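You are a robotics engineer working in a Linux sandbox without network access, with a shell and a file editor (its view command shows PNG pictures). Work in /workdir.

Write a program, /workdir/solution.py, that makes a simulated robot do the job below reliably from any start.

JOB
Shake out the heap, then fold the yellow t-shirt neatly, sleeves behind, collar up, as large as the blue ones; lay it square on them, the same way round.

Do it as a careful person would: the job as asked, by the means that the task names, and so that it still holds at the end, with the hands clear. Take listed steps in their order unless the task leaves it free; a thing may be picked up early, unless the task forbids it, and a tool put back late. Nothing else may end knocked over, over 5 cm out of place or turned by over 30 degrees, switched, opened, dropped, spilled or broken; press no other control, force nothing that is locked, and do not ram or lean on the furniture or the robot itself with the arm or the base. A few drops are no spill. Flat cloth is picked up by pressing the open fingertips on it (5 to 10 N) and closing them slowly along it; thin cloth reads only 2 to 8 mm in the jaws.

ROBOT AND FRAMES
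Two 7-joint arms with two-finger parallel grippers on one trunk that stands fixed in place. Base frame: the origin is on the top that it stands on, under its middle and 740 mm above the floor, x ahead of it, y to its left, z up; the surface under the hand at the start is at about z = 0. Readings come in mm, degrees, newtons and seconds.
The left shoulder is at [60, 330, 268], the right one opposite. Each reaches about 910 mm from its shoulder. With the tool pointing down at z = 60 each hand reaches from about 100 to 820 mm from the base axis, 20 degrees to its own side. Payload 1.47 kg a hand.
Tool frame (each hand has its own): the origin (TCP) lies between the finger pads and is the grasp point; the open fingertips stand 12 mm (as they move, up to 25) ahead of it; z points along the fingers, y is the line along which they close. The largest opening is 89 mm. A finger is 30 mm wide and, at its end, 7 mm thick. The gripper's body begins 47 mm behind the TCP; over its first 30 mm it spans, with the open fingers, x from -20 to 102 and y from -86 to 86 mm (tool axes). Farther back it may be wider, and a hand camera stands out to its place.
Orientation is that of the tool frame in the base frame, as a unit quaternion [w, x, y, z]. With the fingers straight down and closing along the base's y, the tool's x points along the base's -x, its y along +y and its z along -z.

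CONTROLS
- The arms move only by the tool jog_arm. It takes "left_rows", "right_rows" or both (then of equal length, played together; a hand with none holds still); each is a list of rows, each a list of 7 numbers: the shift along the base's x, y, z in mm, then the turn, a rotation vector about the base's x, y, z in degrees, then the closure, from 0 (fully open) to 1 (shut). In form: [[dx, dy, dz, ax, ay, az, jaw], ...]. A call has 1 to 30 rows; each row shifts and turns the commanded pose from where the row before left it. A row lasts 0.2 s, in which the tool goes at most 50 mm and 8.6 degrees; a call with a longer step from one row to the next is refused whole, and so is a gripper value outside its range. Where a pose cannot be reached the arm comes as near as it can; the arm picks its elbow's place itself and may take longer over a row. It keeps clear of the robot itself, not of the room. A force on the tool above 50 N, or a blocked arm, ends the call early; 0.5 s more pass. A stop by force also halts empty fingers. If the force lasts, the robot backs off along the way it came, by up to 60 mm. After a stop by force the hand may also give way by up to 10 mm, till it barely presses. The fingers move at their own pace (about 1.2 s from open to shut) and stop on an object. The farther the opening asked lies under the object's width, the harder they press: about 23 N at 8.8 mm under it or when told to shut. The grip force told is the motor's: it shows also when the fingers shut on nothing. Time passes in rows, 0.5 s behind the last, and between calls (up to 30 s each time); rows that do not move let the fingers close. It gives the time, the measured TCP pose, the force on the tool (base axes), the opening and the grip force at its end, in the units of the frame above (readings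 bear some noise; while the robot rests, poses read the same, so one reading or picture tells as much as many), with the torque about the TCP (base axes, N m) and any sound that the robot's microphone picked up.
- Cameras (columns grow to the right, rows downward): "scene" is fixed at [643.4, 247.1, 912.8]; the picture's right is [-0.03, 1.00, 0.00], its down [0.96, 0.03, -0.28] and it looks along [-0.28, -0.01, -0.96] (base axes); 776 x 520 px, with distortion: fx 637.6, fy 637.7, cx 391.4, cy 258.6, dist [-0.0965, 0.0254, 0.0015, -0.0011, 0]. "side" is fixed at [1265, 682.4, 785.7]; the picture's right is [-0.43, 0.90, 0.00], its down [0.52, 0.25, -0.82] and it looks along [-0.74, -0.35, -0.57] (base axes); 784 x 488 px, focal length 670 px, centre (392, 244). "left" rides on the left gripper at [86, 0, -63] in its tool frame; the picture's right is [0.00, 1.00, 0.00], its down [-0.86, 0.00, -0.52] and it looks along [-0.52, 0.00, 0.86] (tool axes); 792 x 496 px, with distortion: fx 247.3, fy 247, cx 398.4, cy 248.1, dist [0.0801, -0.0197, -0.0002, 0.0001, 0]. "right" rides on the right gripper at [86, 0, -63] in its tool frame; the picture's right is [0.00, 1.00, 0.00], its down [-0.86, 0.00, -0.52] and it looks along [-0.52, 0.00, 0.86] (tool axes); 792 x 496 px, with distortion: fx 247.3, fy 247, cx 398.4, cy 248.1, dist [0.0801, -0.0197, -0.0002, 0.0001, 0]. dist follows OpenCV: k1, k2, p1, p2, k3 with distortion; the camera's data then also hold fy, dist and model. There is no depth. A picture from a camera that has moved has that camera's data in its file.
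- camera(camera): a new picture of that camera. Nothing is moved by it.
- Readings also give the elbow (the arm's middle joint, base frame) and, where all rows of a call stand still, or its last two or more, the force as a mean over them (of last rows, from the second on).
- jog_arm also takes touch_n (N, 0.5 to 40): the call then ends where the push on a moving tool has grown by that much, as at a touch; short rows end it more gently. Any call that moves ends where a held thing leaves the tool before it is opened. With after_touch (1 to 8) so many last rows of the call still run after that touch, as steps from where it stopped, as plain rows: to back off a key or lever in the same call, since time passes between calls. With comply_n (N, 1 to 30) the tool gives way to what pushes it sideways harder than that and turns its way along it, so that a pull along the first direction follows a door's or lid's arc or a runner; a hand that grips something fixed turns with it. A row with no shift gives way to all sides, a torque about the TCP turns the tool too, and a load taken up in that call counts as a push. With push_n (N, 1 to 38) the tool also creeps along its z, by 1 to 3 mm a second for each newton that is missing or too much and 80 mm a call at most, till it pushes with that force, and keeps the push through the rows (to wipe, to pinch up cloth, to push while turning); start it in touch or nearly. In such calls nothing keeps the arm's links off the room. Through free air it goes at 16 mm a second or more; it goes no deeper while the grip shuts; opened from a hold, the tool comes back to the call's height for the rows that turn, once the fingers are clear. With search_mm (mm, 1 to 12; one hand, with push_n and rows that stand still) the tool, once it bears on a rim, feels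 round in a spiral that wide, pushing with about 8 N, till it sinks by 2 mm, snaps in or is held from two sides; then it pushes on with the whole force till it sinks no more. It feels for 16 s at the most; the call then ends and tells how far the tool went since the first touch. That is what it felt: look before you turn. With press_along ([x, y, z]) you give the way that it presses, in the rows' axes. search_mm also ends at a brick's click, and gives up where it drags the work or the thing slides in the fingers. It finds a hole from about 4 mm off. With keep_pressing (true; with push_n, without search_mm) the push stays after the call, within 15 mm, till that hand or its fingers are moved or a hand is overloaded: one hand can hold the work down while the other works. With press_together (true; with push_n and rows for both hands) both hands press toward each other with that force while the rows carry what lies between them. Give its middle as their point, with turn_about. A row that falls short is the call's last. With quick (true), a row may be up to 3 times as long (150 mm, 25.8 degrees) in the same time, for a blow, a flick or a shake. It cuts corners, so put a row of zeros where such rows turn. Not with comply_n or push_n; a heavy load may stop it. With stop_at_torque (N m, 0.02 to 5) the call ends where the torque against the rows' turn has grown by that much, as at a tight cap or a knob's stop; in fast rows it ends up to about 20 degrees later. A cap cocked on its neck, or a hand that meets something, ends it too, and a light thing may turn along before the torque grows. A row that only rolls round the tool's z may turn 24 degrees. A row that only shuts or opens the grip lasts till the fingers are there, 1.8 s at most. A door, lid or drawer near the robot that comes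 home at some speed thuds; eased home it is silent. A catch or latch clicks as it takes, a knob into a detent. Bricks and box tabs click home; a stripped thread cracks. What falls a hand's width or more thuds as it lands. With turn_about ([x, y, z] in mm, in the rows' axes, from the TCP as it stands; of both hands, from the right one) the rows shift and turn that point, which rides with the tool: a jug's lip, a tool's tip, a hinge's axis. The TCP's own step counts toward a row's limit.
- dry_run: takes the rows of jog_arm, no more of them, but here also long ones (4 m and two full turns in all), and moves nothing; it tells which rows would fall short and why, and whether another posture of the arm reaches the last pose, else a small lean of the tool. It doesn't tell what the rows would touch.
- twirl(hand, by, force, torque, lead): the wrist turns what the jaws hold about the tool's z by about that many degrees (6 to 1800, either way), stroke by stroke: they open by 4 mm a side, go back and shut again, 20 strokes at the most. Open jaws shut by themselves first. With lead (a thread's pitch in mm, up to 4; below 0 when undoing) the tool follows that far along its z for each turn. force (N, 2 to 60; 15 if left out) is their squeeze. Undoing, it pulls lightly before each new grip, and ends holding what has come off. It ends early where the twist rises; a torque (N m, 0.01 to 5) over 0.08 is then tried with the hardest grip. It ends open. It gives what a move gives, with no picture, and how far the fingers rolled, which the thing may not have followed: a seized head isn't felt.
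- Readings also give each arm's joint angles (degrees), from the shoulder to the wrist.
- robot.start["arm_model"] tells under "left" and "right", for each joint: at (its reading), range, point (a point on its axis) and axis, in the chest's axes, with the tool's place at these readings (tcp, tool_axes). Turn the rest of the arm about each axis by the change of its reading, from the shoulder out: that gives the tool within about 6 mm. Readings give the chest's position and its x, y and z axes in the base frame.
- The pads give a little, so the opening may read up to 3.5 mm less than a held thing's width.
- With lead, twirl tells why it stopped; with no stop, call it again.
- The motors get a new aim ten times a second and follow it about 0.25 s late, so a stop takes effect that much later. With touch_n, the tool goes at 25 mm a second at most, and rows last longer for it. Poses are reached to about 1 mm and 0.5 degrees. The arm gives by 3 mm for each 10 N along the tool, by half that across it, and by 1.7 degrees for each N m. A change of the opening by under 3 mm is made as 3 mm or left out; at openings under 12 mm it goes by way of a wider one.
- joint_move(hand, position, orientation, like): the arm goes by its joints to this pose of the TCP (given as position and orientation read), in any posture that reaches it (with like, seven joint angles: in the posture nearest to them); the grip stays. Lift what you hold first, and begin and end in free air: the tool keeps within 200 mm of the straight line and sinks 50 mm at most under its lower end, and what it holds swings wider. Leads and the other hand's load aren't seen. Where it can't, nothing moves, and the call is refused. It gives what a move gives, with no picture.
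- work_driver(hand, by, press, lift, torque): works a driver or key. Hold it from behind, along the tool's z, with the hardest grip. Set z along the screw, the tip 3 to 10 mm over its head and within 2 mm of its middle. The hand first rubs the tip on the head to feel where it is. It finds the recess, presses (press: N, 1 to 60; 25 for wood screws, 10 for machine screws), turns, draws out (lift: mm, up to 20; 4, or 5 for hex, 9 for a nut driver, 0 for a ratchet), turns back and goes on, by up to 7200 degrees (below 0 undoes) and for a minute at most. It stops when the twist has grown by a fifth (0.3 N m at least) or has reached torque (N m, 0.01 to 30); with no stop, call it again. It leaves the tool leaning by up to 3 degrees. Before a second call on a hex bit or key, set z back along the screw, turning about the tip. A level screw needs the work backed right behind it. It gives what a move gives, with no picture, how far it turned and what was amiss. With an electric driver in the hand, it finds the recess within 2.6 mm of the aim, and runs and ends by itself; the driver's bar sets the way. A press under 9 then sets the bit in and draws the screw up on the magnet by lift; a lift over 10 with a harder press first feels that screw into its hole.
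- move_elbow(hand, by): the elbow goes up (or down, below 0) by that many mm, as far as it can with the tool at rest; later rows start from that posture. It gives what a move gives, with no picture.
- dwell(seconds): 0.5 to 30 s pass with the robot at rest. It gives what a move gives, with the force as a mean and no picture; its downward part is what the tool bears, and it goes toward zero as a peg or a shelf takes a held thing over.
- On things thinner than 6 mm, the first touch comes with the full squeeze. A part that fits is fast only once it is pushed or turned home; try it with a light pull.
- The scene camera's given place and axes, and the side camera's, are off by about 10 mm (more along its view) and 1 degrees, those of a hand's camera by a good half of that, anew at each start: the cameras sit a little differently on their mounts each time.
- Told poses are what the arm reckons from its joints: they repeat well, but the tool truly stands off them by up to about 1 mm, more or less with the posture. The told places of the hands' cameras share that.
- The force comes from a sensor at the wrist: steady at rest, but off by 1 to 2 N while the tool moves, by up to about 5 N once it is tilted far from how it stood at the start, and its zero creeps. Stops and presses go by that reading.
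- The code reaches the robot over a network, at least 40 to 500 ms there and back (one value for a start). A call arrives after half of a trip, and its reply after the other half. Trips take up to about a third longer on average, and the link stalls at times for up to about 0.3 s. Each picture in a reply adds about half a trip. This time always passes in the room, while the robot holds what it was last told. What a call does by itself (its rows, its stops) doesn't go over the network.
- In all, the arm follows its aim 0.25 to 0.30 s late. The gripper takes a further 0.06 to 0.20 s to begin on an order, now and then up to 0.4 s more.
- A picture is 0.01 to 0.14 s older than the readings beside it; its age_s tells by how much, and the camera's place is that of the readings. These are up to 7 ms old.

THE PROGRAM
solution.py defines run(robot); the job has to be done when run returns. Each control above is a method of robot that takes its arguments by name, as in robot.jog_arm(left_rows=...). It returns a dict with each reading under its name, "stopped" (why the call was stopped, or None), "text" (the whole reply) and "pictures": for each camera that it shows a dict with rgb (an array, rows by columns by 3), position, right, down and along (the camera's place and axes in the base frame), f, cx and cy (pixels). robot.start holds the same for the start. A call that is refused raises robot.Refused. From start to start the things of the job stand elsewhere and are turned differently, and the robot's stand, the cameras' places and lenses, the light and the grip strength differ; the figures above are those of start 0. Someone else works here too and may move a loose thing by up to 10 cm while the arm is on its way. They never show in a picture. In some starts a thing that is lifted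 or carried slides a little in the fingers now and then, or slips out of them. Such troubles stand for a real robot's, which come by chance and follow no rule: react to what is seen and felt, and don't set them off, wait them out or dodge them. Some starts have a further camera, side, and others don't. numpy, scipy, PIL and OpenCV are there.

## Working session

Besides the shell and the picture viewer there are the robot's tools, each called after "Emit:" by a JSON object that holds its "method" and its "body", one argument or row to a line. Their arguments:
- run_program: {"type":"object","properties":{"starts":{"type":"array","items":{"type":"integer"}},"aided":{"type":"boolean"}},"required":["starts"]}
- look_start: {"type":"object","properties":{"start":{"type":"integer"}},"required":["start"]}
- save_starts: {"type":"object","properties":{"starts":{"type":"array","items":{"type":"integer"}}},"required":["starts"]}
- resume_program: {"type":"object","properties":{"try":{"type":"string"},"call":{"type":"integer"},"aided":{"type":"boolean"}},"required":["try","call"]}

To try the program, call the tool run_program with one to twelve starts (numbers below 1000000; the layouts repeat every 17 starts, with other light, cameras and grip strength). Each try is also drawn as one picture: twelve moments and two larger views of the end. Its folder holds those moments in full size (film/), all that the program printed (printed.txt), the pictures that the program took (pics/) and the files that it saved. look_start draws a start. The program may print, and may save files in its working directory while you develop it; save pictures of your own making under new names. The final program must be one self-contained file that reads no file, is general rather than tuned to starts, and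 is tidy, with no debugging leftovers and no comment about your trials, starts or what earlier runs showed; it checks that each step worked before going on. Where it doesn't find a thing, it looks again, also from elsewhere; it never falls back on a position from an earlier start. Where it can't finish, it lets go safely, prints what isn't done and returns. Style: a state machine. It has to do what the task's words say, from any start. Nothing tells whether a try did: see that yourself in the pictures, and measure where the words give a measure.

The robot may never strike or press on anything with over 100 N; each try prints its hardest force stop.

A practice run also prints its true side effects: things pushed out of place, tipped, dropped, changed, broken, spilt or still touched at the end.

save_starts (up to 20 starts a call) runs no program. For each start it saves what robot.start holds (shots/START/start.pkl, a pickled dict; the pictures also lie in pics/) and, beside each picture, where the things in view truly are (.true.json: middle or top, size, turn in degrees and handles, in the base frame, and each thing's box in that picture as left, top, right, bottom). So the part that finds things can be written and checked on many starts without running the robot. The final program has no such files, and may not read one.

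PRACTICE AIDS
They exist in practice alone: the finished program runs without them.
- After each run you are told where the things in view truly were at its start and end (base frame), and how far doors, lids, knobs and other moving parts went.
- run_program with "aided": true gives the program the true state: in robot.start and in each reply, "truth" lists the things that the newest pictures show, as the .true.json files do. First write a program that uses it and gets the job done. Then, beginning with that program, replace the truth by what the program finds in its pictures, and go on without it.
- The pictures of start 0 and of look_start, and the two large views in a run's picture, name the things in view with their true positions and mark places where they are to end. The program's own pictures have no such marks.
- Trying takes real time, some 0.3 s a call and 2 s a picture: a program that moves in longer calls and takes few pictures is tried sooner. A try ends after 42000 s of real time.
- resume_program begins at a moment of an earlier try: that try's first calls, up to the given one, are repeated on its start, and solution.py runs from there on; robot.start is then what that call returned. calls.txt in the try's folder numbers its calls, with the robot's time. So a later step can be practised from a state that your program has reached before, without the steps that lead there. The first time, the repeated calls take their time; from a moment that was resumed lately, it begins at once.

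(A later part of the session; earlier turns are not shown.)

```bash
cd /workdir; for s in 1002 1004; do echo "=== $s"; dev/f.sh 034_start$s 190 | grep -v "NECK"; done
```

```text
=== 1002
  PILE [-293.2  260.     0. ] 58.8 [215.9 244.7] 
  SEE 1 area 34896 open 0 flat 0 face 0 [] None  clock 177
  HOLD one sure 0.06  spot [617, -22] 192 side 1 keep 0 lift 1 s0.0 r[258, -91, 10]>[582, -29, 10] 3s
  PINCH r w4.5 z8 0s
  SEE 2 area 58252 open 0 flat 0 face 0 [] None  clock 1121
  HOLD one sure 0.39  spot [617, -22] 192 side 1 keep 0 lift 1 s0.0 r[229, -95, 12]>[582, -29, 10] 3s
  PINCH r w4.5 z9 0s
  SEE 3 area 62772 open 0 flat 0 face 0 [] None  clock 1822
  HOLD HS sure 0.13  spot [446, 105] 240 side 1 keep 0 lift 1 s0.4 l[482, -9, 9]>[230, 189, 15] r[236, -220, 12]>[628, -41, 14] 6s
  PINCH l w3.6 z8 r w4.5 z10 0s
  FACE 1 call 82 frame [167.7  62.3] 325.7
  SEE 4 area 151904 open 1 flat 0 face 1 [2.  0.  1.2 0.5 1.8] ([168, 62], 326)  clock 2551
  HOLD HH sure 1.00  spot [489, 62] 228 side 1 keep 1 lift 1 s0.9 l[110, -78, 8]>[349, 142, 12] r[263, 168, 7]>[583, -69, 9] 85s
  PINCH l w3.3 z5 r w2.7 z5 0s
  FACE -1 call 106 frame [493.2  57.7] 229.0
  SEE 5 area 159060 open 1 flat 0 face -1 [1.  0.1 1.3 0.5 1.2] ([493, 58], 229)  clock 3227
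  HOLD HH sure 1.00  spot [255, 168] 276 side -1 keep -1 lift 1 s2.3 l[363, 145, 7]>[416, 149, 9] r[587, -61, 4]>[102, 116, 8] 11s
  PINCH l w2.7 z5 r w3.6 z3 0s
  FACE 1 call 133 frame [262.9 158.9] 276.8
  SEE 6 area 157984 open 1 flat 0 face 1 [1.  0.2 1.1 0.3 1.3] ([263, 159], 277)  clock 4368
  HOLD HH sure 1.00  spot [255, 168] 276 side -1 keep -1 lift 1 s2.2 l[415, 161, 4]>[416, 149, 9] r[111, 128, 4]>[102, 116, 10] 6s
  PINCH l w2.7 z3 r w3.6 z4 0s
  FACE 1 call 158 frame [255.3 162.3] 276.5
  SEE 7 area 156488 open 1 flat 0 face 1 [1.  0.1 1.1 0.4 1.4] ([255, 162], 277)  clock 4992
  HOLD HH sure 1.00  spot [255, 168] 276 side -1 keep -1 lift 1 s2.7 l[410, 165, 3]>[416, 149, 9] r[110, 130, 4]>[102, 116, 12] 5s
  PINCH l w3.3 z3 r w3.6 z3 0s
  FACE 1 call 183 frame [256.3 157. ] 276.8
  SEE 8 area 157680 open 1 flat 0 face 1 [0.9 0.1 1.2 0.3 1.3] ([256, 157], 277)  clock 5664
  HOLD HH sure 1.00  spot [255, 168] 276 side -1 keep -1 lift 1 s2.8 l[413, 159, 3]>[416, 149, 9] r[109, 123, 4]>[102, 116, 12] 4s
  PINCH l w3.6 z3 r w3.6 z3 0s
  FACE 1 call 208 frame [254.7 161.8] 276.6
  SEE 9 area 153420 open 1 flat 0 face 1 [1.1 0.  1.5 0.3 1.7] ([255, 162], 277)  clock 6274
  HOLD HH sure 1.00  spot [255, 168] 276 side -1 keep -1 lift 1 s2.8 l[411, 164, 3]>[416, 149, 9] r[108, 127, 4]>[102, 116, 12] 4s
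  PINCH l w3.9 z2 r w3.6 z4 0s
REFUSED joint_move it found no way there; nothing moved
REFUSED joint_move it found no way there; nothing moved
REFUSED joint_move it found no way there; nothing moved
  FACE 1 call 237 frame [259.9 164.9] 276.1
  SEE 10 area 154584 open 1 flat 0 face 1 [1.2 0.1 1.3 0.3 1.6] ([260, 165], 276)  clock 6833
  HOLD HH sure 1.00  spot [255, 168] 276 side -1 keep -1 lift 1 s2.8 l[413, 165, 4]>[416, 149, 9] r[114, 131, 4]>[102, 116, 12] 4s
  PINCH l w3.9 z3 r w3.6 z3 0s
  FACE 1 call 265 frame [256.3 160. ] 277.0
  SEE 11 area 155224 open 1 flat 0 face 1 [0.8 0.  1.3 0.3 1.5] ([256, 160], 277)  clock 7509
  HOLD HH sure 1.00  spot [255, 168] 276 side -1 keep -1 lift 1 s2.8 l[410, 160, 4]>[416, 149, 9] r[110, 124, 4]>[102, 116, 12] 4s
  PINCH l w3.9 z3 r w3.3 z3 0s
  FACE 1 call 292 frame [263.2 167.3] 274.4
  SEE 12 area 156608 open 1 flat 1 face 1 [1.  0.2 1.1 0.4 1.4] ([263, 167], 274)  clock 8107
  FOLDS {1: 98} FOLD_SIDE [263, 167] 274.4 
  TAKE 10 keys s3.6 l[100, 122, 6]>[224, 132, 16] r[89, -197, 9]>[281, -182, 19]
  PINCH l w3.6 z5 r w6.3 z7 0s
  FOLDS {1: 92, -1: 104} FOLD_SIDE [266, 171] 273.4 
    profile 1 86 99 97 98 98 97 97 96 93 93 92 92 89 89 88 90 89 90
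  TAKE 10 keys s0.4 l[423, 161, 5]>[331, 156, 17] r[482, -207, 5]>[318, -217, 29]
  PINCH l w3.3 z3 r w3.3 z4 0s
  FOLDS {1: 92, -1: 105} FOLD_HALF [257, 171] 274.5 
    profile 1 68 89 91 92 94 94 94 94 94 93 92 92 91 89 89 91 91 93
    profile -1 88 99 101 103 105 105 106 106 106 108 108 108 108 106 104 103 101 97
  TAKE 10 keys s1.2 l[211, -270, 7]>[182, 153, 31] r[373, -269, 10]>[330, 177, 25]
  PINCH l w4.8 z6 r w3.6 z7 0s
  PACKET at [575.8 148.7] turn 37.9 size [204.7 236.3] want [215.9 244.7] mf 621 {'size': 0.51, 'out': 0.18, 'corners': 0.64, 'creases': 0.18, 'collar': 0.55} own [276.7  91. ] 96.9 pile [-2
  TAKE 15 keys s1.9 l[199, 157, 13]>[-310, 344, 63] r[344, 187, 7]>[-198, 291, 67]
  PINCH l w10.5 z13 r w8.1 z8 0s
  TROUBLE 'the folded shirt is not neat: size'
  PACKET at [-22.3  13.7] turn -8.4 size [222.  216.2] want [215.9 244.7] mf 40 {'size': 1.3, 'out': 0.5, 'corners': 0.6, 'creases': 0.0, 'collar': 0.67} own [-305.8  284.5] 50.4 pile [-293.
  HOLD one sure 0.06  spot [617, -22] 192 side 1 keep 0 lift 1 s3.0 l[-303, 166, 53]>[582, -29, 8] 7s
Not done: the yellow shirt does not lie folded on the pile. Stopped while shaking the shirt out: time cap.
=== 1004
  PILE [284.7  57.3   0. ] 162.8 [214.7 243.7] 
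  SEE 1 area 33232 open 0 flat 0 face 0 [] None  clock 102
  HOLD one sure 0.11  spot [278, 220] 24 side 1 keep 0 lift 1 s0.5 l[596, 392, 12]>[310, 234, 15] 3s
  PINCH l w4.5 z11 0s
  SEE 2 area 47580 open 0 flat 0 face 0 [] None  clock 1121
  HOLD HS sure 0.17  spot [297, 454] 348 side -1 keep 0 lift 1 s0.5 l[632, 431, 7]>[379, 671, 11] r[315, 242, 7]>[283, 221, 10] 4s
  PINCH l w4.5 z6 r w6.4 z4 0s
  SEE 3 area 91000 open 0 flat 0 face 0 [] None  clock 1979
  HOLD HH sure 0.29  spot [318, 475] 336 side -1 keep 0 lift 1 s0.9 l[588, 377, 6]>[414, 605, 10] r[390, 217, 7]>[286, 317, 12] 5s
  PINCH l w3.9 z2 r w5.6 z3 0s
  SEE 4 area 97296 open 0 flat 0 face 0 [] None  clock 2527
  HOLD AA sure 0.19  spot [339, 496] 324 side -1 keep 0 lift 1 s0.1 l[621, 370, 7]>[455, 597, 10] r[406, 289, 7]>[279, 354, 12] 3s
  PINCH l w3.6 z3 r w7.3 z6 0s
  SEE 5 area 104860 open 0 flat 0 face 0 [] None  clock 3109
  HOLD HS sure 0.95  spot [276, 432] 348 side -1 keep 0 lift 1 s0.1 l[562, 606, 6]>[358, 650, 10] r[554, 285, 13]>[262, 200, 24] 4s
  PINCH l w3.9 z2 r w5.6 z7 0s
  FACE 1 call 121 frame [368.6 175.3] 62.4
  SEE 6 area 170244 open 1 flat 1 face 1 [0.6 0.6 1.  1.  0.2] ([369, 175], 62)  clock 3966
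  TROUBLE NoWay('the arms cannot fold the shirt in half where it lies')
  HOLD HH sure 1.00  spot [296, 496] 336 side -1 keep -1 lift 1 s6.7 l[273, 257, 7]>[392, 626, 12] r[511, 110, 4]>[264, 338, 14] 13s
  PINCH l w3.9 z4 r w2.5 z1 0s
  FACE 1 call 149 frame [311.9 510.5] 340.3
  SEE 7 area 175300 open 1 flat 1 face 1 [ 0.9  0.8  0.8  0.6 -0.3] ([312, 511], 340)  clock 4675
  FOLDS {1: 97} FOLD_SIDE [312, 511] 340.3 
  TAKE 10 keys s1.0 l[564, 153, 4]>[663, 429, 13] r[259, 356, 4]>[300, 468, 19]
  PINCH l w3.6 z2 r w2.5 z1 0s
  FOLDS {1: 96, -1: 98} FOLD_SIDE [306, 511] 340.4 
    profile 1 101 103 103 103 103 101 98 97 95 95 93 92 92 92 92 96 97 99
  TAKE 10 keys s0.1 l[359, 619, 4]>[345, 579, 14]
  PINCH l w3.6 z2 0s
  FOLDS {1: 95, -1: 98} FOLD_SIDE [302, 512] 340.8 
    profile 1 96 98 100 100 99 98 96 95 95 93 93 91 92 92 94 95 96 98
    profile -1 91 106 135 137 142 144 148 152 155 158 160 206 210 208 206 206 203 179
  TAKE 10 keys s0.0 l[645, 604, 4]>[583, 427, 25]
  PINCH l w3.6 z1 0s
  FOLDS {1: 94, -1: 98} FOLD_SIDE [304, 512] 340.8 
    profile 1 94 96 98 99 99 97 95 95 93 93 91 91 91 91 93 94 96 98
    profile -1 129 159 152 145 135 127 117 105 103 101 100 101 99 98 96 94 93 88
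  TAKE 10 keys s0.1 l[362, 625, 4]>[344, 573, 14]
  PINCH l w3.6 z3 0s
  FOLDS {1: 93, -1: 102} FOLD_HALF [303, 510] 341.1 
    profile 1 93 95 97 98 97 96 94 93 93 91 90 89 89 91 92 92 95 97
    profile -1 78 92 109 109 107 106 103 105 105 105 102 102 101 100 97 97 95 89
  TAKE 10 keys s6.2 l[765, 432, 12]>[315, 582, 32] r[703, 291, 19]>[279, 445, 33]
  PINCH l w3.6 z7 r w2.5 z16 0s
  PACKET at [442.2  41.6] turn 4.9 size [201.9 235. ] want [214.7 243.7] mf 445 {'size': 0.58, 'out': 0.21, 'corners': 0.33, 'creases': 0.0, 'collar': 0.52} own [376.2 492.1] 167.7 pile [285
  TAKE 12 keys s0.9 l[313, 591, 10]>[239, 147, 69] r[273, 432, 9]>[192, 14, 64]
  PINCH l w5.9 z10 r w5.6 z6 0s
  TROUBLE 'the folded shirt is not neat: creases'
  PACKET at [-8.1  6.4] turn -4.1 size [213.7 233.4] want [214.7 243.7] mf 16 {'size': 0.47, 'out': 0.32, 'corners': 0.83, 'creases': 1.61, 'collar': 0.41} own [276.6  51.5] 158.7 pile [285.
  HOLD one sure 0.05  spot [278, 220] 24 side 1 keep 0 lift 1 s0.4 l[380, 93, 51]>[310, 234, 15] 3s
  PINCH l w9.5 z50 0s
  SEE 15 area 48484 open 0 flat 0 face 0 [] None  clock 6794
  HOLD AH sure 0.10  spot [339, 496] 336 side -1 keep 0 lift 1 s0.3 l[556, 386, 7]>[462, 688, 10] r[268, 223, 7]>[279, 277, 11] 5s
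  PINCH l w3.6 z4 r w7.3 z14 0s
  SEE 16 area 61196 open 0 flat 0 face 0 [] None  clock 7523
  HOLD HS sure 0.32  spot [276, 432] 348 side -1 keep 0 lift 1 s0.3 l[442, 654, 7]>[358, 650, 11] r[443, 292, 11]>[262, 200, 24] 4s
  PINCH l w3.6 z4 r w5.3 z7 0s
  SEE 17 area 89824 open 0 flat 0 face 0 [] None  clock 8043
  HOLD AH sure 0.09  spot [276, 390] 0 side -1 keep 0 lift 1 s0.3 l[565, 440, 8]>[311, 615, 12] r[264, 223, 7]>[311, 165, 41] 5s
  PINCH l w3.9 z2 r w5.9 z4 0s
  SEE 18 area 116396 open 0 flat 0 face 0 [] None  clock 8544
  HOLD HS sure 0.84  spot [276, 432] 348 side -1 keep 0 lift 1 s0.1 l[593, 536, 7]>[358, 650, 11] r[605, 219, 12]>[262, 200, 24] 4s
  PINCH l w4.5 z3 r w5.6 z8 0s
  FACE 1 call 339 frame [445.  623.7] 272.8
  SEE 19 area 156108 open 1 flat 0 face 1 [1.6 0.5 1.  0.7 1.4] ([445, 624], 273)  clock 9004
  HOLD AA sure 0.98  spot [296, 496] 336 side -1 keep 0 lift 1 s0.6 l[352, 203, 11]>[389, 619, 8] r[618, 226, 13]>[267, 345, 11] 6s
Not done: the yellow shirt does not lie folded on the pile. Stopped while shaking the shirt out: time cap.
```

```bash
cd /workdir; for s in 1003 1005; do echo "=== $s"; dev/f.sh 034_start$s 190 | grep -v "NECK\|^  File\|^    [a-z~]"; done; grep -a GO_ON runs/034_*/printed.txt | cut -c1-220
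```

```text
=== 1003
  PILE [304.4  46.3   0. ] 123.1 [213.4 242.2] 
  SEE 1 area 32672 open 0 flat 0 face 0 [] None  clock 115
  HOLD one sure 0.10  spot [660, 649] 252 side 1 keep 0 lift 1 s0.1 l[629, 322, 8]>[650, 616, 9] 3s
  PINCH l w5.0 z7 0s
  SEE 2 area 62652 open 0 flat 0 face 0 [] None  clock 1079
  HOLD one sure 0.45  spot [195, 223] 24 side 1 keep 0 lift 1 s0.4 l[525, 383, 8]>[227, 237, 15] 3s
  PINCH l w6.1 z6 0s
  SEE 3 area 62732 open 0 flat 0 face 0 [] None  clock 1736
  HOLD HS sure 0.58  spot [322, 478] 336 side -1 keep 0 lift 1 s0.4 l[628, 433, 7]>[447, 674, 11] r[385, 423, 14]>[260, 254, 11] 4s
  PINCH l w4.0 z3 r w4.0 z9 0s
  FACE 1 call 78 frame [563.7 611.5] 259.5
  SEE 4 area 162464 open 1 flat 0 face 1 [1.4 0.3 1.1 0.1 0.9] ([564, 611], 260)  clock 2378
  HOLD AA sure 0.83  spot [322, 478] 324 side -1 keep 0 lift 1 s1.9 l[369, 250, 11]>[438, 579, 9] r[616, 166, 8]>[262, 336, 10] 4s
  PINCH l w4.7 z7 r w4.7 z3 0s
  FACE 1 call 106 frame [697.5 268.9] 151.9
  SEE 5 area 157800 open 1 flat 0 face 1 [ 1.7 -0.   1.2  0.1  1.3] ([697, 269], 152)  clock 2847
  HOLD swap sure 1.00 straight spot [407, 224] 36 side -1 keep 1 lift 1 s0.5 l[761, 419, 8]>[347, 367, 15] r[609, 136, 4]>[525, 122, 9] 5s
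  PINCH l w2.5 z6 r w2.9 z2 0s
  SEE 6 area 99228 open 0 flat 0 face 0 [] None  clock 3212
  HOLD HH sure 1.00 straight spot [321, 520] 324 side -1 keep -1 lift 1 s0.4 l[517, 118, 5]>[437, 620, 9] r[332, 373, 14]>[263, 380, 12] 6s
  PINCH l w4.3 z3 r w2.5 z13 0s
  FACE 1 call 157 frame [346.5 532. ] 323.0
  SEE 7 area 178644 open 1 flat 1 face 1 [ 0.8  0.8  0.6  0.2 -0.6] ([346, 532], 323)  clock 4171
  FOLDS {1: 97} FOLD_SIDE [346, 532] 323.0 
  TAKE 10 keys s2.3 l[483, 118, 4]>[656, 348, 13] r[254, 398, 9]>[326, 494, 24]
  PINCH l w3.2 z2 r w1.4 z8 0s
  TROUBLE Trouble('the jaws have not caught the cloth')
  ROOM_FOR ['left'] [0, 0, 123] of [0, 0, 123] 0s
  ROOM_FOR ['right'] [0, 0, 118] of [0, 0, 118] 0s
  FOLDS {1: 97} FOLD_SIDE [345, 527] 325.6 
  TAKE 10 keys s0.6 l[491, 120, 4]>[660, 367, 13] r[260, 386, 9]>[329, 488, 24]
  PINCH l w3.2 z2 r w2.2 z7 0s
  FOLDS {1: 92, -1: 101} FOLD_SIDE [347, 528] 324.5 
  TAKE 10 keys s0.4 l[441, 636, 4]>[393, 568, 13]
  PINCH l w4.3 z2 0s
  FOLDS {1: 91, -1: 101} FOLD_SIDE [344, 539] 324.4 
  TAKE 10 keys s0.0 l[734, 483, 5]>[650, 365, 25]
  PINCH l w4.0 z5 0s
  FOLDS {1: 90, -1: 104} FOLD_HALF [339, 526] 325.3 
  TAKE 10 keys s0.6 l[753, 329, 13]>[372, 590, 32] r[673, 209, 19]>[292, 485, 35]
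  PINCH l w3.6 z9 r w3.6 z15 0s
  PACKET at [340.8 320.5] turn 26.1 size [200.3 232.8] want [213.4 242.2] mf 375 {'size': 0.59, 'out': 0.42, 'corners': 0.35, 'creases': 0.0, 'collar': 0.73} own [412.4 501. ] 149.5 pile [30
  TAKE 12 keys s0.4 l[378, 608, 9]>[317, 141, 66] r[293, 478, 14]>[203, 74, 63]
  PINCH l w8.3 z9 r w7.6 z13 0s
  PACKET at [-0.   7.3] turn 3.5 size [205.3 233.2] want [213.4 242.2] mf 9 {'size': 0.41, 'out': 0.17, 'corners': 0.46, 'creases': 0.31, 'collar': 0.51} own [300.2  52. ] 126.9 pile [304.2 
=== 1005
  PILE [-213.    96.5    0. ] 49.0 [216.9 244.9] 
  SEE 1 area 32876 open 0 flat 0 face 0 [] None  clock 166
  HOLD one sure 0.04  spot [618, -114] 180 side 1 keep 0 lift 1 s0.0 r[360, -161, 8]>[583, -114, 9] 3s
  PINCH r w5.1 z8 0s
  SEE 2 area 60304 open 0 flat 0 face 0 [] None  clock 1063
  HOLD one sure 0.47  spot [618, -114] 180 side 1 keep 0 lift 1 s0.0 r[346, -141, 11]>[583, -114, 10] 2s
  PINCH r w5.7 z7 0s
  SEE 3 area 92172 open 0 flat 0 face 0 [] None  clock 1593
  HOLD one sure 0.82  spot [618, -114] 180 side 1 keep 0 lift 1 s0.0 r[591, -101, 7]>[583, -114, 9] 17s
  PINCH r w5.7 z3 0s
  SEE 4 area 64280 open 0 flat 0 face 0 [] None  clock 2124
  HOLD HS sure 0.70  spot [173, -349] 36 side -1 keep 0 lift 1 s2.6 l[598, -116, 8]>[66, -142, 9] r[140, -171, 12]>[336, -514, 15] 4s
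  PINCH l w4.3 z3 r w4.1 z10 0s
  SEE 5 area 129216 open 0 flat 0 face 0 [7.7 0.  0.3 0.1 3.9] ([462, -118], 218)  clock 2693
  HOLD HH sure 0.98  spot [278, 139] 276 side -1 keep 0 lift 1 s2.3 l[345, -12, 8]>[438, 121, 10] r[545, -252, 8]>[125, 88, 11] 10s
  PINCH l w3.2 z3 r w3.5 z4 0s
  FACE -1 call 123 frame [279.3 141. ] 276.3
  SEE 6 area 171496 open 1 flat 1 face -1 [0.7 0.6 0.5 0.4 0. ] ([279, 141], 276)  clock 3227
  HOLD HH sure 1.00  spot [575, -30] 216 side 1 keep 1 lift 1 s0.8 l[424, 140, 6]>[454, 77, 10] r[137, 111, 4]>[639, -178, 10] 5s
  PINCH l w2.7 z3 r w3.5 z2 0s
  FACE 1 call 146 frame [562.9 -29.3] 216.1
  SEE 7 area 174756 open 1 flat 1 face 1 [ 1.1  0.4  0.7  0.4 -0.3] ([563, -29], 216)  clock 4143
  FOLDS {1: 98} FOLD_SIDE [563, -29] 216.1 
  TAKE 10 keys s1.9 l[125, -36, 9]>[298, -274, 11] r[457, 84, 5]>[516, 4, 13]
  PINCH l w2.7 z6 r w3.5 z2 0s
  FOLDS {1: 105, -1: 92} FOLD_SIDE [577, -35] 215.9 
  TAKE 10 keys s0.0 l[647, -162, 8]>[593, -88, 14] r[450, -375, 5]>[331, -210, 29]
  PINCH l w3.5 z6 r w3.5 z2 0s
  FOLDS {1: 104, -1: 85} FOLD_HALF [577, -25] 217.9 
  TAKE 10 keys s0.6 l[172, -229, 14]>[537, 39, 31] r[257, -357, 14]>[630, -69, 29]
  PINCH l w3.5 z10 r w3.5 z12 0s
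  TROUBLE Trouble('the move was stopped: stopped in row 3 (left hand): the arm was blocked (forearm on something outside); the commanded pose is now the measured one')
  ROOM_FOR ['left'] [0, 0, 33] of [0, 0, 33] 0s
  ROOM_FOR ['right'] [0, 0, 42] of [0, 0, 42] 0s
  SEE 10 area 72868 open 0 flat 0 face 0 [] None  clock 5022
  HOLD HS sure 0.64  spot [532, 13] 228 side 1 keep 0 lift 1 s3.2 l[601, -105, 9]>[338, 141, 11] r[347, -300, 12]>[680, -167, 12] 6s
  PINCH l w4.9 z5 r w3.5 z10 0s
  SEE 11 area 125620 open 0 flat 0 face 0 [4.9 0.4 2.7 1.3 4.2] ([275, 92], 322)  clock 5626
  HOLD HS sure 0.93  spot [532, 13] 228 side 1 keep 0 lift 1 s2.9 l[195, -23, 7]>[338, 141, 11] r[415, -322, 11]>[680, -167, 12] 4s
  PINCH l w4.9 z3 r w2.7 z7 0s
Traceback (most recent call last):
_pickle.PicklingError: Can't pickle <class '<run_path>.Course'>: import of module '<run_path>' failed
runs/034_start1000/printed.txt:  GO_ON key 5 strain 118.2 (planned 3.9) dq {'l': [0, 2, 1, -2, 0, -1, 2], 'r': [1, 0, 1, 1, 0, 2, 1]} {'l': [15, -22, 3, 118, 9, 53, 137], 'r': [28, 8, 7, 106, -102, 52, -5]}
runs/034_start1003/printed.txt:  GO_ON key 5 strain 4.7 (planned 0.7) dq {'l': [0, -13, 3, 21, -1, -9, 6], 'r': [4, 15, -1, -21, -3, 7, 5]} {'l': [-27, 25, 23, 78, 7, 30, 28], 'r': [40, 28, -4, 72, -7, 31, -15]}
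runs/034_start1004/printed.txt:  GO_ON key 5 strain 0.2 (planned 0.8) dq {'l': [1, -8, -1, 13, -1, -5, 7], 'r': [8, 14, -1, -22, 1, 9, -5]} {'l': [-17, 32, 23, 63, -17, 30, 72], 'r': [27, 44, 18, 46, -44, 30, -7]}
runs/034_start1004/printed.txt:  GO_ON key 5 strain 0.1 (planned 0.6) dq {'l': [11, -7, -3, 12, -6, -5, 5], 'r': [8, 10, -4, -16, -5, 6, 6]} {'l': [13, 30, -40, 68, 26, 51, 52], 'r': [30, 33, 9, 66, -12, 28, -25]}
runs/034_start1004/printed.txt:  GO_ON key 0 strain 7.0 (planned 6.7) dq {'l': [-3, 0, 3, 0, 2, -1, -2], 'r': [0, 0, 0, 0, 0, 0, 0]} {'l': [39, -37, -2, 165, -21, 64, 154], 'r': [24, 38, 25, 83, -10, 61, -143]}
runs/034_start1004/printed.txt:  GO_ON key 2 strain 7.2 (planned 7.0) dq {'l': [-2, 0, 1, 0, 1, 0, -1], 'r': [-1, 0, 1, 0, -1, 0, 0]} {'l': [33, -27, -11, 151, -21, 66, 130], 'r': [29, 41, 21, 72, -13, 69, -131]}
runs/034_start1004/printed.txt:  GO_ON key 0 strain 6.3 (planned 6.2) dq {'l': [0, 0, 0, 0, 1, 0, 0], 'r': [1, 0, -2, 0, 0, 0, 3]} {'l': [-28, 55, 15, 58, 27, 69, -69], 'r': [44, 82, -4, 46, -5, -28, 18]}
runs/034_start1004/printed.txt:  GO_ON key 5 strain 0.6 (planned 0.3) dq {'l': [3, -10, 0, 16, 0, -7, 2], 'r': [5, 11, -1, -16, -1, 6, 1]} {'l': [-15, 30, 5, 71, 20, 29, 20], 'r': [33, 29, 6, 72, -30, 29, 3]}
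runs/034_start1005/printed.txt:  GO_ON key 5 strain 1929.5 (planned 3.0) dq {'l': [-6, 8, 3, -4, -1, -5, -1], 'r': [1, -9, 1, 11, -1, -2, 1]} {'l': [31, -46, 49, 133, 33, 30, 5], 'r': [-46, -5, -4, 92, 22, 122, 22]}
```

```bash
cd /workdir; export OPENBLAS_NUM_THREADS=1; python dev/sheet.py 6 300 'runs/034_start1001/c0[1-6].jpg' 'runs/034_start1001/c12.jpg' 'runs/034_start1002/c0[4-9].jpg' 'runs/034_start1002/c1[0-6].jpg' 'runs/034_start1004/c1[1-4].jpg'; cat dev/sheet.py | tail -3
```

```text
    cv2.imwrite(out,np.vstack([np.hstack(ims[i:i+cols]) for i in range(0,len(ims),cols)]))
if __name__=='__main__':
    sheet([f for p in sys.argv[3:] for f in sorted(glob.glob(p))],int(sys.argv[1]),int(sys.argv[2]))
```

View /tmp/m.jpg

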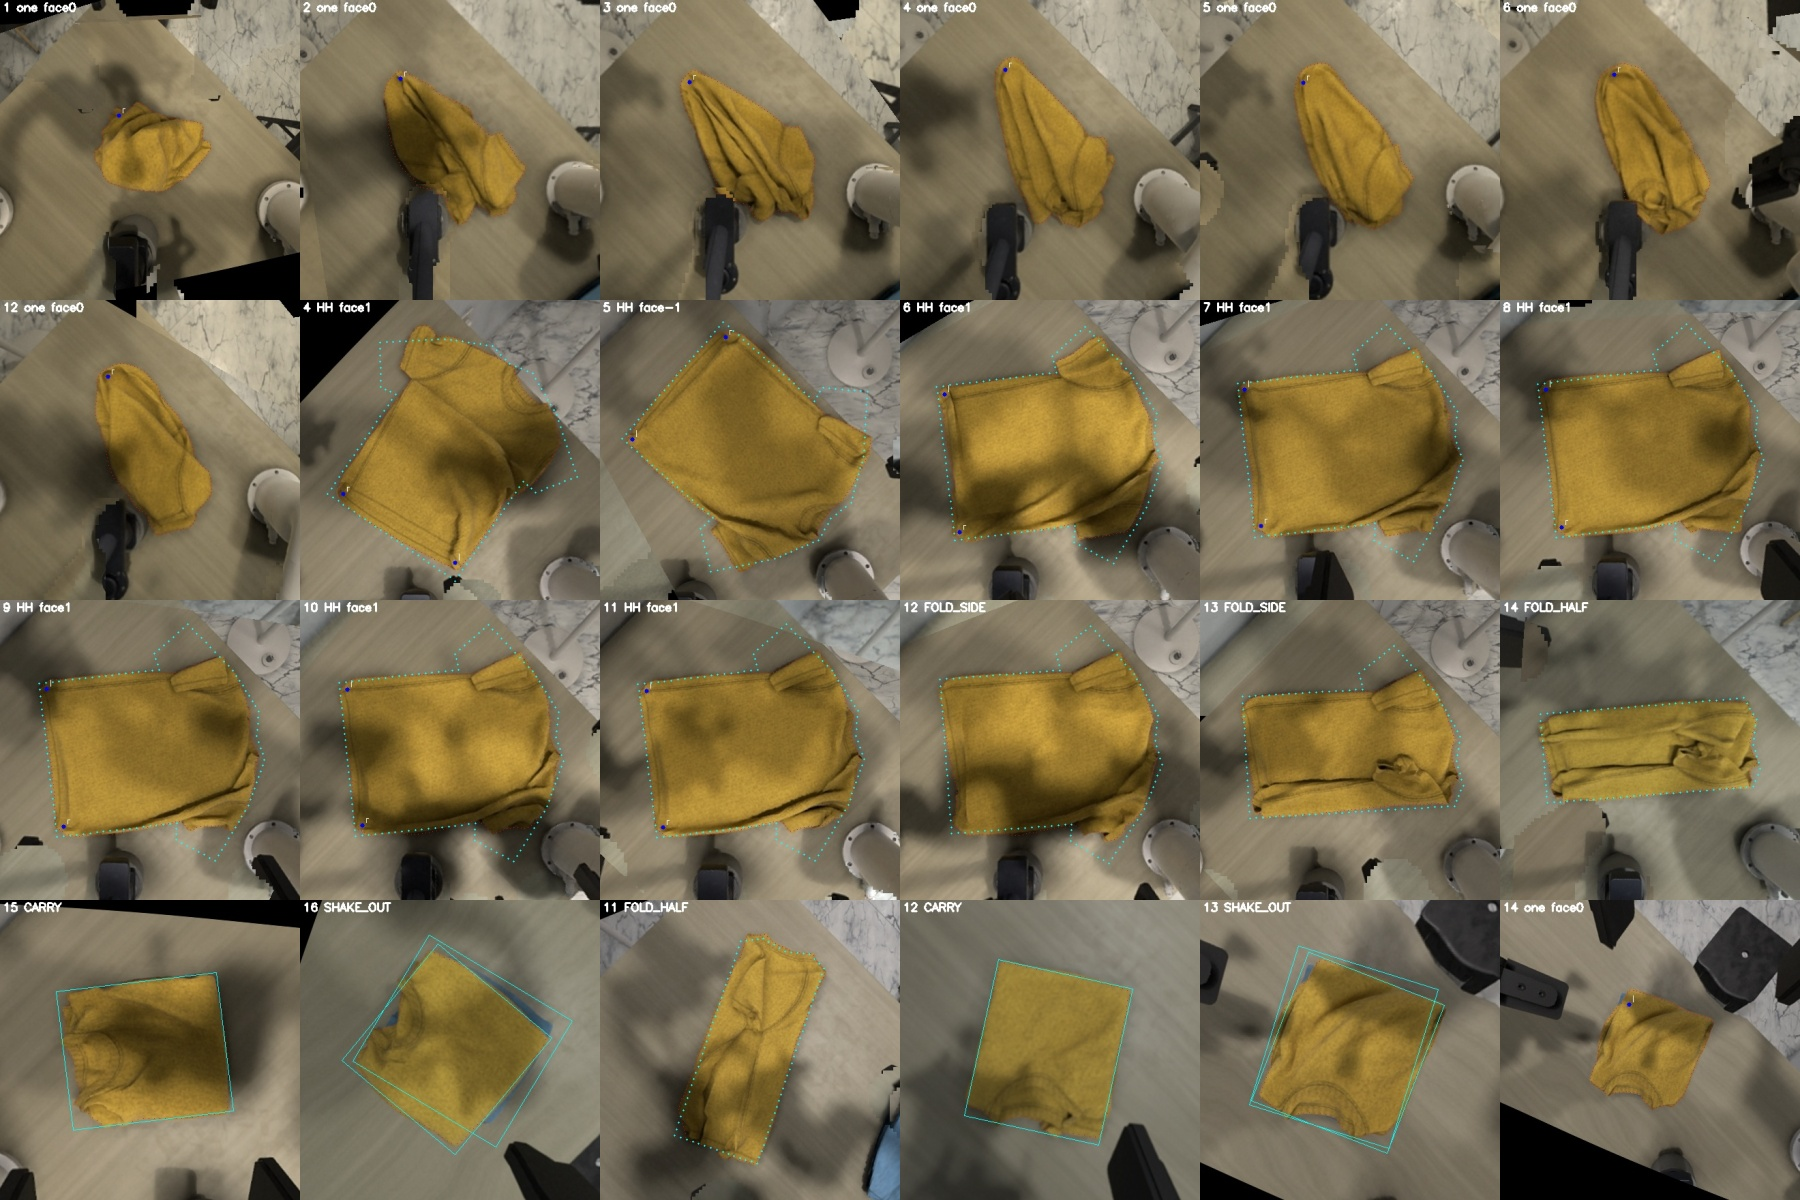

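```bash
cd /workdir; sed -n 95,454p src/b_arm.py
```

```text
            twist = np.stack([m[:, 2, 1] - m[:, 1, 2], m[:, 0, 2] - m[:, 2, 0], m[:, 1, 0] - m[:, 0, 1]], 1) / 2
            angle = np.arctan2(norm(twist), (np.einsum("nii->n", m) - 1) / 2)
            error = np.c_[position - tip, 200 * unit(twist) * angle[:, None]]
            gram = np.swapaxes(jacobian, 1, 2) @ jacobian + 30 * np.eye(6)
            dq = (jacobian @ np.linalg.solve(gram, error[..., None]))[..., 0]
            dq *= np.minimum(1, 0.5 / np.maximum(np.abs(dq).max(1), 1e-9))[:, None]
            q = np.clip(q + dq, self.limits[:, 0], self.limits[:, 1])
        return q, norm(error)

    def postures(self, position, frame, swivel):
        """An elbow-up posture for each tool pose, with the elbow swung out by about so much. Also gives the miss."""
        wrist = position - 272 * frame[:, :, 2] - self.points[0]
        around = np.arctan2(wrist[:, 1], wrist[:, 0])
        reach = np.clip(norm(wrist) - 50, 120, 620)
        hand = self.axes[0, 2]
        q = np.zeros((len(position), 7))
        q[:, 2] = swivel
        q[:, 0] = hand * around - 0.7 * q[:, 2]
        q[:, 0] -= 2 * np.pi * np.round((q[:, 0] - self.limits[0].mean()) / (2 * np.pi))
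        q[:, 3] = 0.4 + np.arccos((reach ** 2 - 298 ** 2 - 351 ** 2) / (2 * 298 * 351))
        q[:, 1] = np.arctan2(norm(wrist[:, :2]), wrist[:, 2]) - 0.5 * q[:, 3]
        q[:, 5] = np.pi - q[:, 1] - q[:, 3]
        twist = turn_between(self.pose(q)[1], frame)
        q[:, 6] = -hand * twist[:, 2]
        return self.follow(np.clip(q, self.limits[:, 0], self.limits[:, 1]), position, frame, 14)


class Room:
    """The table, with a wall and shelves along one side, a wall at one end and a fan off the other."""

    def __init__(self, angle, end, wall):
        self.pile = None
        self.place(angle, end, wall)

    def place(self, angle, end, wall):
        self.axes = np.array([heading(angle), heading(angle + 90), UP])   # to the free end, to the wall, up
        self.end, self.wall = end, wall
        self.table = Box([end - TABLE_LENGTH / 2, wall - TABLE_DEPTH / 2, 0] @ self.axes, angle, (TABLE_DEPTH, TABLE_LENGTH))

    def on_table(self, points):
        """How far inside the table's outline the points lie."""
        u, v = points @ self.axes[0] - self.end, points @ self.axes[1] - self.wall
        return np.minimum(np.minimum(-u, u + TABLE_LENGTH), np.minimum(-v, v + TABLE_DEPTH))

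    def from_walls(self, points):
        return np.minimum(self.wall - points @ self.axes[1], points @ self.axes[0] - self.end + TABLE_LENGTH)

    def ground(self, points, overhang=0.0):
        """The height at which cloth would lie at these points: it drapes down from the pile, or from so far beyond it."""
        if self.pile is None:
            return 0 * points[..., 0]
        return self.pile.height * np.clip(0.8 - (self.pile.outside(points) - overhang) / 50, 0, 1)

    def gaps(self, centres):
        """The gap between each sphere of an arm and the nearest fixed thing."""
        u, v, z = np.moveaxis(centres @ self.axes.T - [self.end, self.wall, 0], -1, 0)
        beside, below = np.maximum(-SHELF_DEPTH - v, 0), np.maximum(SHELF_HEIGHT - z, 0)
        shelf = np.sqrt(beside ** 2 + below ** 2 + np.maximum(u - 10, 0) ** 2)
        along = np.maximum(np.minimum(np.abs(u + 215), np.abs(u + TABLE_LENGTH - 215)) - 25, 0)
        bracket = np.sqrt(along ** 2 + np.maximum(-255 - v, 0) ** 2 + np.maximum(SHELF_HEIGHT - 25 - z, 0) ** 2)
        fan = np.sqrt((u - 470) ** 2 + (v + 420) ** 2 + (z - 250) ** 2) - 260
        gap = np.minimum.reduce([shelf - SHELF_MARGIN, bracket - SHELF_MARGIN / 2, fan, self.from_walls(centres) - WALL_MARGIN])
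        for a, b, radius in POLE:
            gap = np.minimum(gap, segment_distance(centres, a, b) - radius)
        floor = np.hypot(z - self.ground(centres), np.minimum(self.on_table(centres), 0))
        return np.minimum(gap, floor + FLOOR_GRACE) - RADII


def sphere_gaps(a, a_radii, b, b_radii):
    """For each sphere of a, the gap to the nearest of b."""
    squares = (a * a).sum(-1)[..., None] + (b * b).sum(-1)[..., None, :] - 2 * a @ np.swapaxes(b, -1, -2)
    return (np.sqrt(np.maximum(squares, 0)) - b_radii).min(-1) - a_radii


def winding(centres):
    """How far an arm with these spheres is wound round the pole."""
    x, y, z = np.moveaxis(centres, -1, 0)
    return np.unwrap(np.arctan2(y, x + 0.235 * np.maximum(z - 100, 0)))[..., -1]


def sag(frame, opening):
    """How far the lowest corner of the fingertips of a leaning hand lies under their middle."""
    return np.abs(frame[..., 2, :2]) @ [15, opening / 2 + 4]


def easy_lean(away):
    """How far the tool had best lean outward at points this far from its arm's foot: more where high or far."""
    radius, z = norm(away[..., :2]), away[..., 2]
    return np.maximum(np.clip((z - 200) * 0.22, 0, 75) * np.clip((radius - 220) / 250, 0, 1),
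                      np.clip((np.hypot(radius, 0.5 * z) - 660) * 0.27, 0, 70))


class Planner:
    """Finds postures and paths that keep the arms off the room, the pole and each other."""

    def __init__(self, arms, room):
        self.arms, self.room = arms, room
        for arm in arms.values():
            arm.confine(room)
        self.rng = np.random.default_rng(0)
        self.known = collections.defaultdict(list)      # the settings of courses found so far, by their length
        # What stays of an arm wherever it is moved aside: its column and the room round its shoulder.
        rank = np.arange(len(RADII))
        column = np.where(rank[:, None] < 4, UP * (45 + 70 * rank[:, None]),
                          55 * heading(60.0 * rank) + UP * (270 + 60 * ((rank[:, None] - 4) // 6)))
        self.columns = {hand: arm.base + column for hand, arm in arms.items()}
        # What hanging cloth has to pass: x, y and radius of the feet, the pole and the bar on it.
        self.posts = np.array([(*arm.base[:2], 52) for arm in arms.values()] + [(0, 0, 46), (-72, 0, 30)])

    def gaps(self, centres, others=None):
        """The gaps from an arm's spheres to the room, to its own shoulder and to the other arm's spheres."""
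        own = sphere_gaps(centres[..., WRIST:, :], RADII[WRIST:], centres[..., :SHOULDER + 1, :], RADII[:SHOULDER + 1])
        between = [] if others is None else [sphere_gaps(centres, RADII, others, RADII)]
        return np.concatenate([self.room.gaps(centres)[..., 4:], own - OWN_MARGIN, *between], -1)

    def clearance(self, hand, q, others=None):
        return self.gaps(self.arms[hand].spheres(q), others).min(-1)

    def faults(self, hand, q, miss, gaps):
        """What is amiss in each posture: 0 where there is room to spare, over 3 where it will not do."""
        limits = self.arms[hand].limits
        spare = np.degrees(np.minimum(q - limits[:, 0], limits[:, 1] - q))
        spare[..., 3] = np.minimum(np.degrees(limits[3, 1] - q[..., 3]), 1.75 + np.maximum(spare[..., 3], 0) / 2)
        return np.maximum(np.concatenate([(ROOMY - gaps) / 9, (10 - spare) / 2.5, miss[..., None] / 3 - 1], -1), 0)

    def strain(self, hand, q, miss, others=None):
        """Under 1 for a posture with room to spare, over 10 for one that will not do."""
        return self.faults(hand, q, miss, self.gaps(self.arms[hand].spheres(q), others)).max(-1) ** 2

    def tucked(self, hand):
        """A posture with the arm drawn in and turned to where it has room."""
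        q = np.radians(TUCKED + self.rng.normal(size=(12, 7)) * [50, 5, 5, 4, 5, 10, 30])
        return q[(self.clearance(hand, q, self.columns[other(hand)]) + 99 * self.arms[hand].plain(q)).argmax()]

    def route(self, hand, start, goal, others, floor):
        """Postures that lead from start to goal by straight joint moves, the hand staying above floor.
        Among the postures tried on the way are some with the arm tucked in, to turn past the pole."""
        arm = self.arms[hand]
        ends = np.array([start, goal])
        at_ends = self.clearance(hand, ends, others)
        floor = min(floor, arm.pose(ends)[0][:, 2].min() - 15)

        def roomy(q):
            """Only near a tight start or goal may the arm be as tight as there."""
            least = (at_ends - 3 + 25 * np.abs(q[:, None] - ends).max(2)).min(1)
            return self.clearance(hand, q, others) > np.minimum(least, 25)

        def free(a, b):
            q = (a[:, None] + np.linspace(0, 1, 22)[:, None] * (b - a)[:, None]).reshape(-1, 7)
            ok = roomy(q) & (arm.pose(q)[0][:, 2] > floor)
            return ok.reshape(len(a), -1).all(1)

        if free(ends[:1], ends[1:])[0]:
            return [goal]
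        trees = [[[start]], [[goal]]]
        for attempt in range(14):
            mix = self.rng.uniform(-0.1, 1.1, size=(150, 7))
            via = start + mix * (goal - start) + self.rng.normal(size=(150, 7)) * (0.2 + 0.06 * attempt)
            if attempt:
                via[:60, 1:6] = np.radians(TUCKED[1:6] + self.rng.normal(size=(60, 5)) * [12, 12, 9, 15, 20])
                via[:30, 0] = ends[np.arange(30) % 2, 0] + 0.15 * self.rng.normal(size=30)
            via = np.clip(via, arm.limits[:, 0] + 0.1, arm.limits[:, 1] - 0.1)
            via = via[roomy(via) & arm.plain(via)]
            if not len(via):
                continue
            links = []
            for tree in trees:
                tips = np.array([branch[-1] for branch in tree])
                nearest = np.abs(via[:, None] - tips).max(2).argmin(1)
                links.append((nearest, free(tips[nearest], via)))
            both = np.flatnonzero(links[0][1] & links[1][1])
            if len(both):
                paths = [trees[0][links[0][0][i]] + [via[i]] + trees[1][links[1][0][i]][::-1] for i in both]
                path = min(paths, key=lambda path: np.abs(np.diff(path, axis=0)).max(1).sum())
                short = [start]
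                while len(path) > 1:
                    reached = free(np.tile(path[0], (len(path) - 1, 1)), np.array(path[1:]))
                    path = path[1 + max(np.flatnonzero(reached), default=0):]
                    short.append(path[0])
                return short[1:]
            for tree, (nearest, ok) in zip(trees, links):
                tree += [tree[nearest[i]] + [via[i]] for i in np.flatnonzero(ok)[:25]]
        return None


class Key:
    """A key point of a hand's path. The tool points down at a yaw and leans along a level vector, in degrees.
    The planner may add as much turn about the tool's x (roll), y (pitch) and z (swing) as given, and may shift
    the hands together along x, y and z and turn them about their middle by as much as they may roam.
    A key that leaves no turn open gets what the key before it gets."""

    def __init__(self, position, yaw, loose=(0, 0, 0), lean=0 * UP, roam=(0, 0, 0, 0)):
        self.position, self.yaw = np.array(position, float), float(yaw)
        self.loose, self.lean, self.roam = loose, lean, roam

    def frame(self):
        return tool_down(self.yaw, norm(self.lean), bearing(self.lean))


def between_keys(places, frames, stages):
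    """Poses part of the way from key to key: stage 2.5 is midway between keys 2 and 3."""
    key = np.minimum(np.asarray(stages).astype(int), places.shape[-2] - 2)
    share = (stages - key)[..., None]
    turn = turn_between(frames[..., key, :, :], frames[..., key + 1, :, :])
    return ((1 - share) * places[..., key, :] + share * places[..., key + 1, :], spin(share * turn) @ frames[..., key, :, :])


class Course:
    """The way of one hand or both along their keys. What the keys leave open is settled by numbers from -1 to 1:
    for each hand the swivel of its elbow at the start and its turns at each key, then the roaming at each key."""

    def __init__(self, planner, keys, licence):
        self.planner, self.hands = planner, list(keys)
        self.places, self.yaws, self.loose, self.wanted = (
            {hand: np.array([part(key) for key in keys[hand]], float) for hand in keys}
            for part in (lambda key: key.position, lambda key: key.yaw, lambda key: np.add(key.loose, licence * UP * np.any(key.loose)), Key.frame))
        self.roam = np.array([key.roam for key in keys[self.hands[0]]], float)
        self.count = count = len(self.roam)
        self.leads = np.maximum.accumulate(np.arange(count) * self.loose[self.hands[0]].any(1))
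        self.wanted = {hand: frames[self.leads] for hand, frames in self.wanted.items()}
        self.play = np.concatenate([np.r_[1, self.loose[hand].ravel()] for hand in keys] + [self.roam.ravel()])
        self.owners = np.r_[np.tile(np.r_[0, np.repeat(range(count), 3)], len(keys)), np.repeat(range(count), 4)]
        index = np.arange(len(self.play))
        self.numbers = {hand: np.r_[index[k * (1 + 3 * count):][:1 + 3 * count], index[-4 * count:]] for k, hand in enumerate(keys)}
        legs = np.max([np.maximum(norm(np.diff(self.places[hand], axis=0)) / 70, np.abs(np.diff(self.yaws[hand])) / 20)
                       for hand in keys], 0)
        self.stages = np.r_[0, np.concatenate([key + np.linspace(0, 1, int(leg) + 2)[1:] for key, leg in enumerate(legs)])]
        self.begun = None       # the arms' postures at the first of the stages, once they are on their way
        self.makeshift = licence / 4    # how much worse its grips are than those first wished for
        self.grips = self.settled = self.postures = self.strain = self.cost = None

    def key_poses(self, hand, numbers):
        turns = (numbers[:, 1:1 + 3 * self.count].reshape(-1, self.count, 3) * self.loose[hand])[:, self.leads]
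        roams = (numbers[:, -4 * self.count:].reshape(-1, self.count, 4) * self.roam)[:, self.leads]
        axes = np.radians(turns[..., None, :]) * tool_down(self.yaws[hand])
        both = spin(np.radians(roams[..., 3:]) * UP)
        frames = both @ spin(axes[..., 2]) @ spin(axes[..., 0] + axes[..., 1]) @ self.wanted[hand]
        middle = np.mean(list(self.places.values()), 0)
        places = middle + roams[..., :3] + (both @ (self.places[hand] - middle)[..., None])[..., 0]
        return places + sag(frames, 0.0)[..., None] * UP, frames

    def poses(self, stage):
        """Each hand's place and frame at a key, or part of the way on to the next."""
        keys = {hand: self.key_poses(hand, self.settled[None, self.numbers[hand]]) for hand in self.hands}
        return {hand: between_keys(places[0], frames[0], np.float64(stage)) for hand, (places, frames) in keys.items()}

    def widen(self, change, first=0):
        """Move the hands' keys from the first on apart by so much."""
        line = unit((self.places["left"] - self.places["right"]) * [1, 1, 0])
        line[:first] = 0
        self.places = {hand: self.places[hand] + side * change / 2 * line for hand, side in zip(HANDS, (1, -1))}

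    def correct(self, shifts, keys):
        """Shift so many of each hand's keys. The later ones only follow the change of the span."""
        if len(shifts) == 2:
            self.widen((shifts["left"] - shifts["right"]) @ unit(self.places["left"][1] - self.places["right"][1]), keys)
        for hand, shift in shifts.items():
            self.places[hand][:keys] += shift

    def track(self, hand, numbers):
        """One arm's postures, spheres and faults at all stages, and what else is not to its liking."""
        planner, arm = self.planner, self.planner.arms[hand]
        places, frames = self.key_poses(hand, numbers)
        if self.begun:
            q, miss = np.tile(self.begun[hand], (len(numbers), 1)), np.zeros(len(numbers))
            places[:, int(self.stages[0])], frames[:, int(self.stages[0])] = arm.pose(q)
        else:
            q, miss = arm.postures(places[:, 0], frames[:, 0], 1.3 * numbers[:, 0])
            miss = np.maximum(miss, 13 - 0.4 * arm.plainness(q))
        places, frames = between_keys(places, frames, self.stages)
        steps = [(q, miss)]
        for stage in range(1, len(self.stages)):
            steps.append(arm.follow(steps[-1][0], places[:, stage], frames[:, stage], 3))
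        q, miss = (np.stack(part, 1) for part in zip(*steps))
        centres = arm.spheres(q.reshape(-1, 7)).reshape(*miss.shape, -1, 3)
        miss[:, 1:] += 40 * np.maximum.accumulate(np.abs(np.diff(winding(centres))) > np.pi, 1)
        gaps = planner.gaps(centres, planner.columns[other(hand)] if len(self.hands) == 1 else None)
        angles = np.degrees(q)
        # The controller is hard to foretell with the elbow shut or swung far out, or with the wrist straight.
        unsure = np.maximum(np.c_[angles[..., 3] - 145, np.abs(angles[..., 2]) - 75, 50 - 2 * np.abs(angles[..., 5])], 0) / 20
        dislikes = np.c_[unsure, 0.8 * np.diff(q, axis=1).reshape(len(q), -1), 0.5 * numbers]
        return q, centres, planner.faults(hand, q, miss, gaps).reshape(len(q), -1), dislikes

    def judge(self, settings):
        """For many settings of the numbers: the residuals of each arm and of the pair, the strain and the postures."""
        faults, dislikes, postures, centres = {}, {}, {}, {}
        for hand in self.hands:
            numbers, back = np.unique(settings[:, self.numbers[hand]], axis=0, return_inverse=True)
            postures[hand], centres[hand], faults[hand], dislikes[hand] = (part[back.ravel()] for part in self.track(hand, numbers))
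        if len(self.hands) == 2:
            left, right = centres["left"], centres["right"]
            middle, across = (left + right)[..., -1:, :2] / 2, (right - left)[..., -1:, :2]
            cloth = middle + np.linspace(-0.5, 0.5, 7)[:, None] * across * np.maximum(NARROWEST / norm(across), 1)[..., None]
            gaps = np.concatenate([sphere_gaps(left, RADII, right, RADII),
                                   sphere_gaps(cloth, -20, self.planner.posts[:, :2], self.planner.posts[:, 2])], -1)
            faults["pair"] = np.maximum(ROOMY - gaps, 0).reshape(len(gaps), -1) / 9
        residuals = {part: np.c_[0.6 * amiss ** 1.5, dislikes.get(part, amiss[:, :0])] for part, amiss in faults.items()}
        return residuals, np.max([amiss.max(1) for amiss in faults.values()], 0) ** 2, postures

    def choose(self, settings):
        """Keep the best of these settings."""
        residuals, strains, postures = self.judge(settings)
        costs = sum((part ** 2).sum(1) for part in residuals.values())
        best = costs.argmin()
        self.settled, self.strain, self.cost = settings[best], strains[best], costs[best]
        self.postures = {hand: postures[hand][best] for hand in self.hands}

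    def draft(self, count=64):
        """Settle the numbers roughly: draw some round an easy lean, and pair the best of each hand.
        Those of earlier courses are tried too."""
        rng, settings = self.planner.rng, np.zeros((count, len(self.play)))
        for hand in self.hands:
            away, loose = self.places[hand] - self.planner.arms[hand].base, np.maximum(self.loose[hand], 1)
            easy = np.einsum("kab,ka->kb", tool_down(self.yaws[hand]), easy_lean(away)[:, None] * heading(bearing(away) - 90))
            drift = (0.85 * rng.normal(size=(count, 1, 3)) + 0.35 * rng.normal(size=(count, self.count, 3))) * np.linspace(0, 1.5, count)[:, None, None]
            turns = np.clip(easy / loose, -1, 1) + 0.5 * drift * np.minimum(loose, 50) / loose
            settings[:, self.numbers[hand][:1 + turns[0].size]] = np.c_[0.45 * rng.normal(size=count), turns.reshape(count, -1)]
        settings = np.clip(settings, -1, 1) * (self.play > 0)
        residuals, pairs = self.judge(settings)[0], np.zeros((7 ** len(self.hands), len(self.play)))
        for hand, ranks in zip(self.hands, np.indices([7] * len(self.hands))):
            best = np.argsort((residuals[hand] ** 2).sum(1))[ranks.ravel()]
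            pairs[:, self.numbers[hand]] = settings[best][:, self.numbers[hand]]
        self.choose(np.array([*pairs, *self.planner.known[len(self.play)][-12:]]) * (self.play > 0))
        return self

    def polish(self, rounds=14):
        """Improve the numbers by damped least squares."""
        nudges = 0.02 * np.eye(len(self.play))[self.play > 0]
        for done in range(rounds):
            cost, now = self.cost, self.settled
            residuals = np.concatenate(list(self.judge(np.r_[[now], now + nudges])[0].values()), 1)
            slopes = residuals[1:] - residuals[0]
            pull = -slopes @ residuals[0]
            free = np.sign(pull) * now[self.play > 0] < 1
            gram = slopes[free] @ slopes[free].T
            steps = [np.linalg.solve(gram + damping * np.eye(len(gram)), pull[free]) @ nudges[free]
                     for damping in 2e-5 * max(cost, 10) * 4.0 ** np.arange(-1, 6)]
            self.choose(np.clip(now + np.r_[[0 * now], steps], -1, 1))
            if self.cost > cost - max(0.04 * cost, 0.4) or (self.strain > 14 and self.cost * (self.cost / cost) ** (rounds - done) > 600):
                break
        return self

    def prove(self):
        """Tells whether the course also holds between its stages."""
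        self.stages = np.interp(np.arange(2 * len(self.stages) - 1) / 2, np.arange(len(self.stages)), self.stages)
        planned, cost = self.strain, self.cost
        self.choose(self.settled[None])
        if self.strain > max(planned + 1.5, 5):
            self.polish(4)
        self.cost = cost + 2 * (self.strain - planned)
        return self.strain < 10

    def go_on(self, key, postures):
        """Reckon the rest of the way anew from the arms' true postures at a key. Tells whether it can be done."""
        self.begun, self.stages, self.play = postures, self.stages[self.stages >= key], self.play * (self.owners > key)
        planned = self.strain
        self.choose(self.settled[None])
        if self.strain > max(planned + 1.5, 5):
            self.polish(5)
        return self.strain < 14
```

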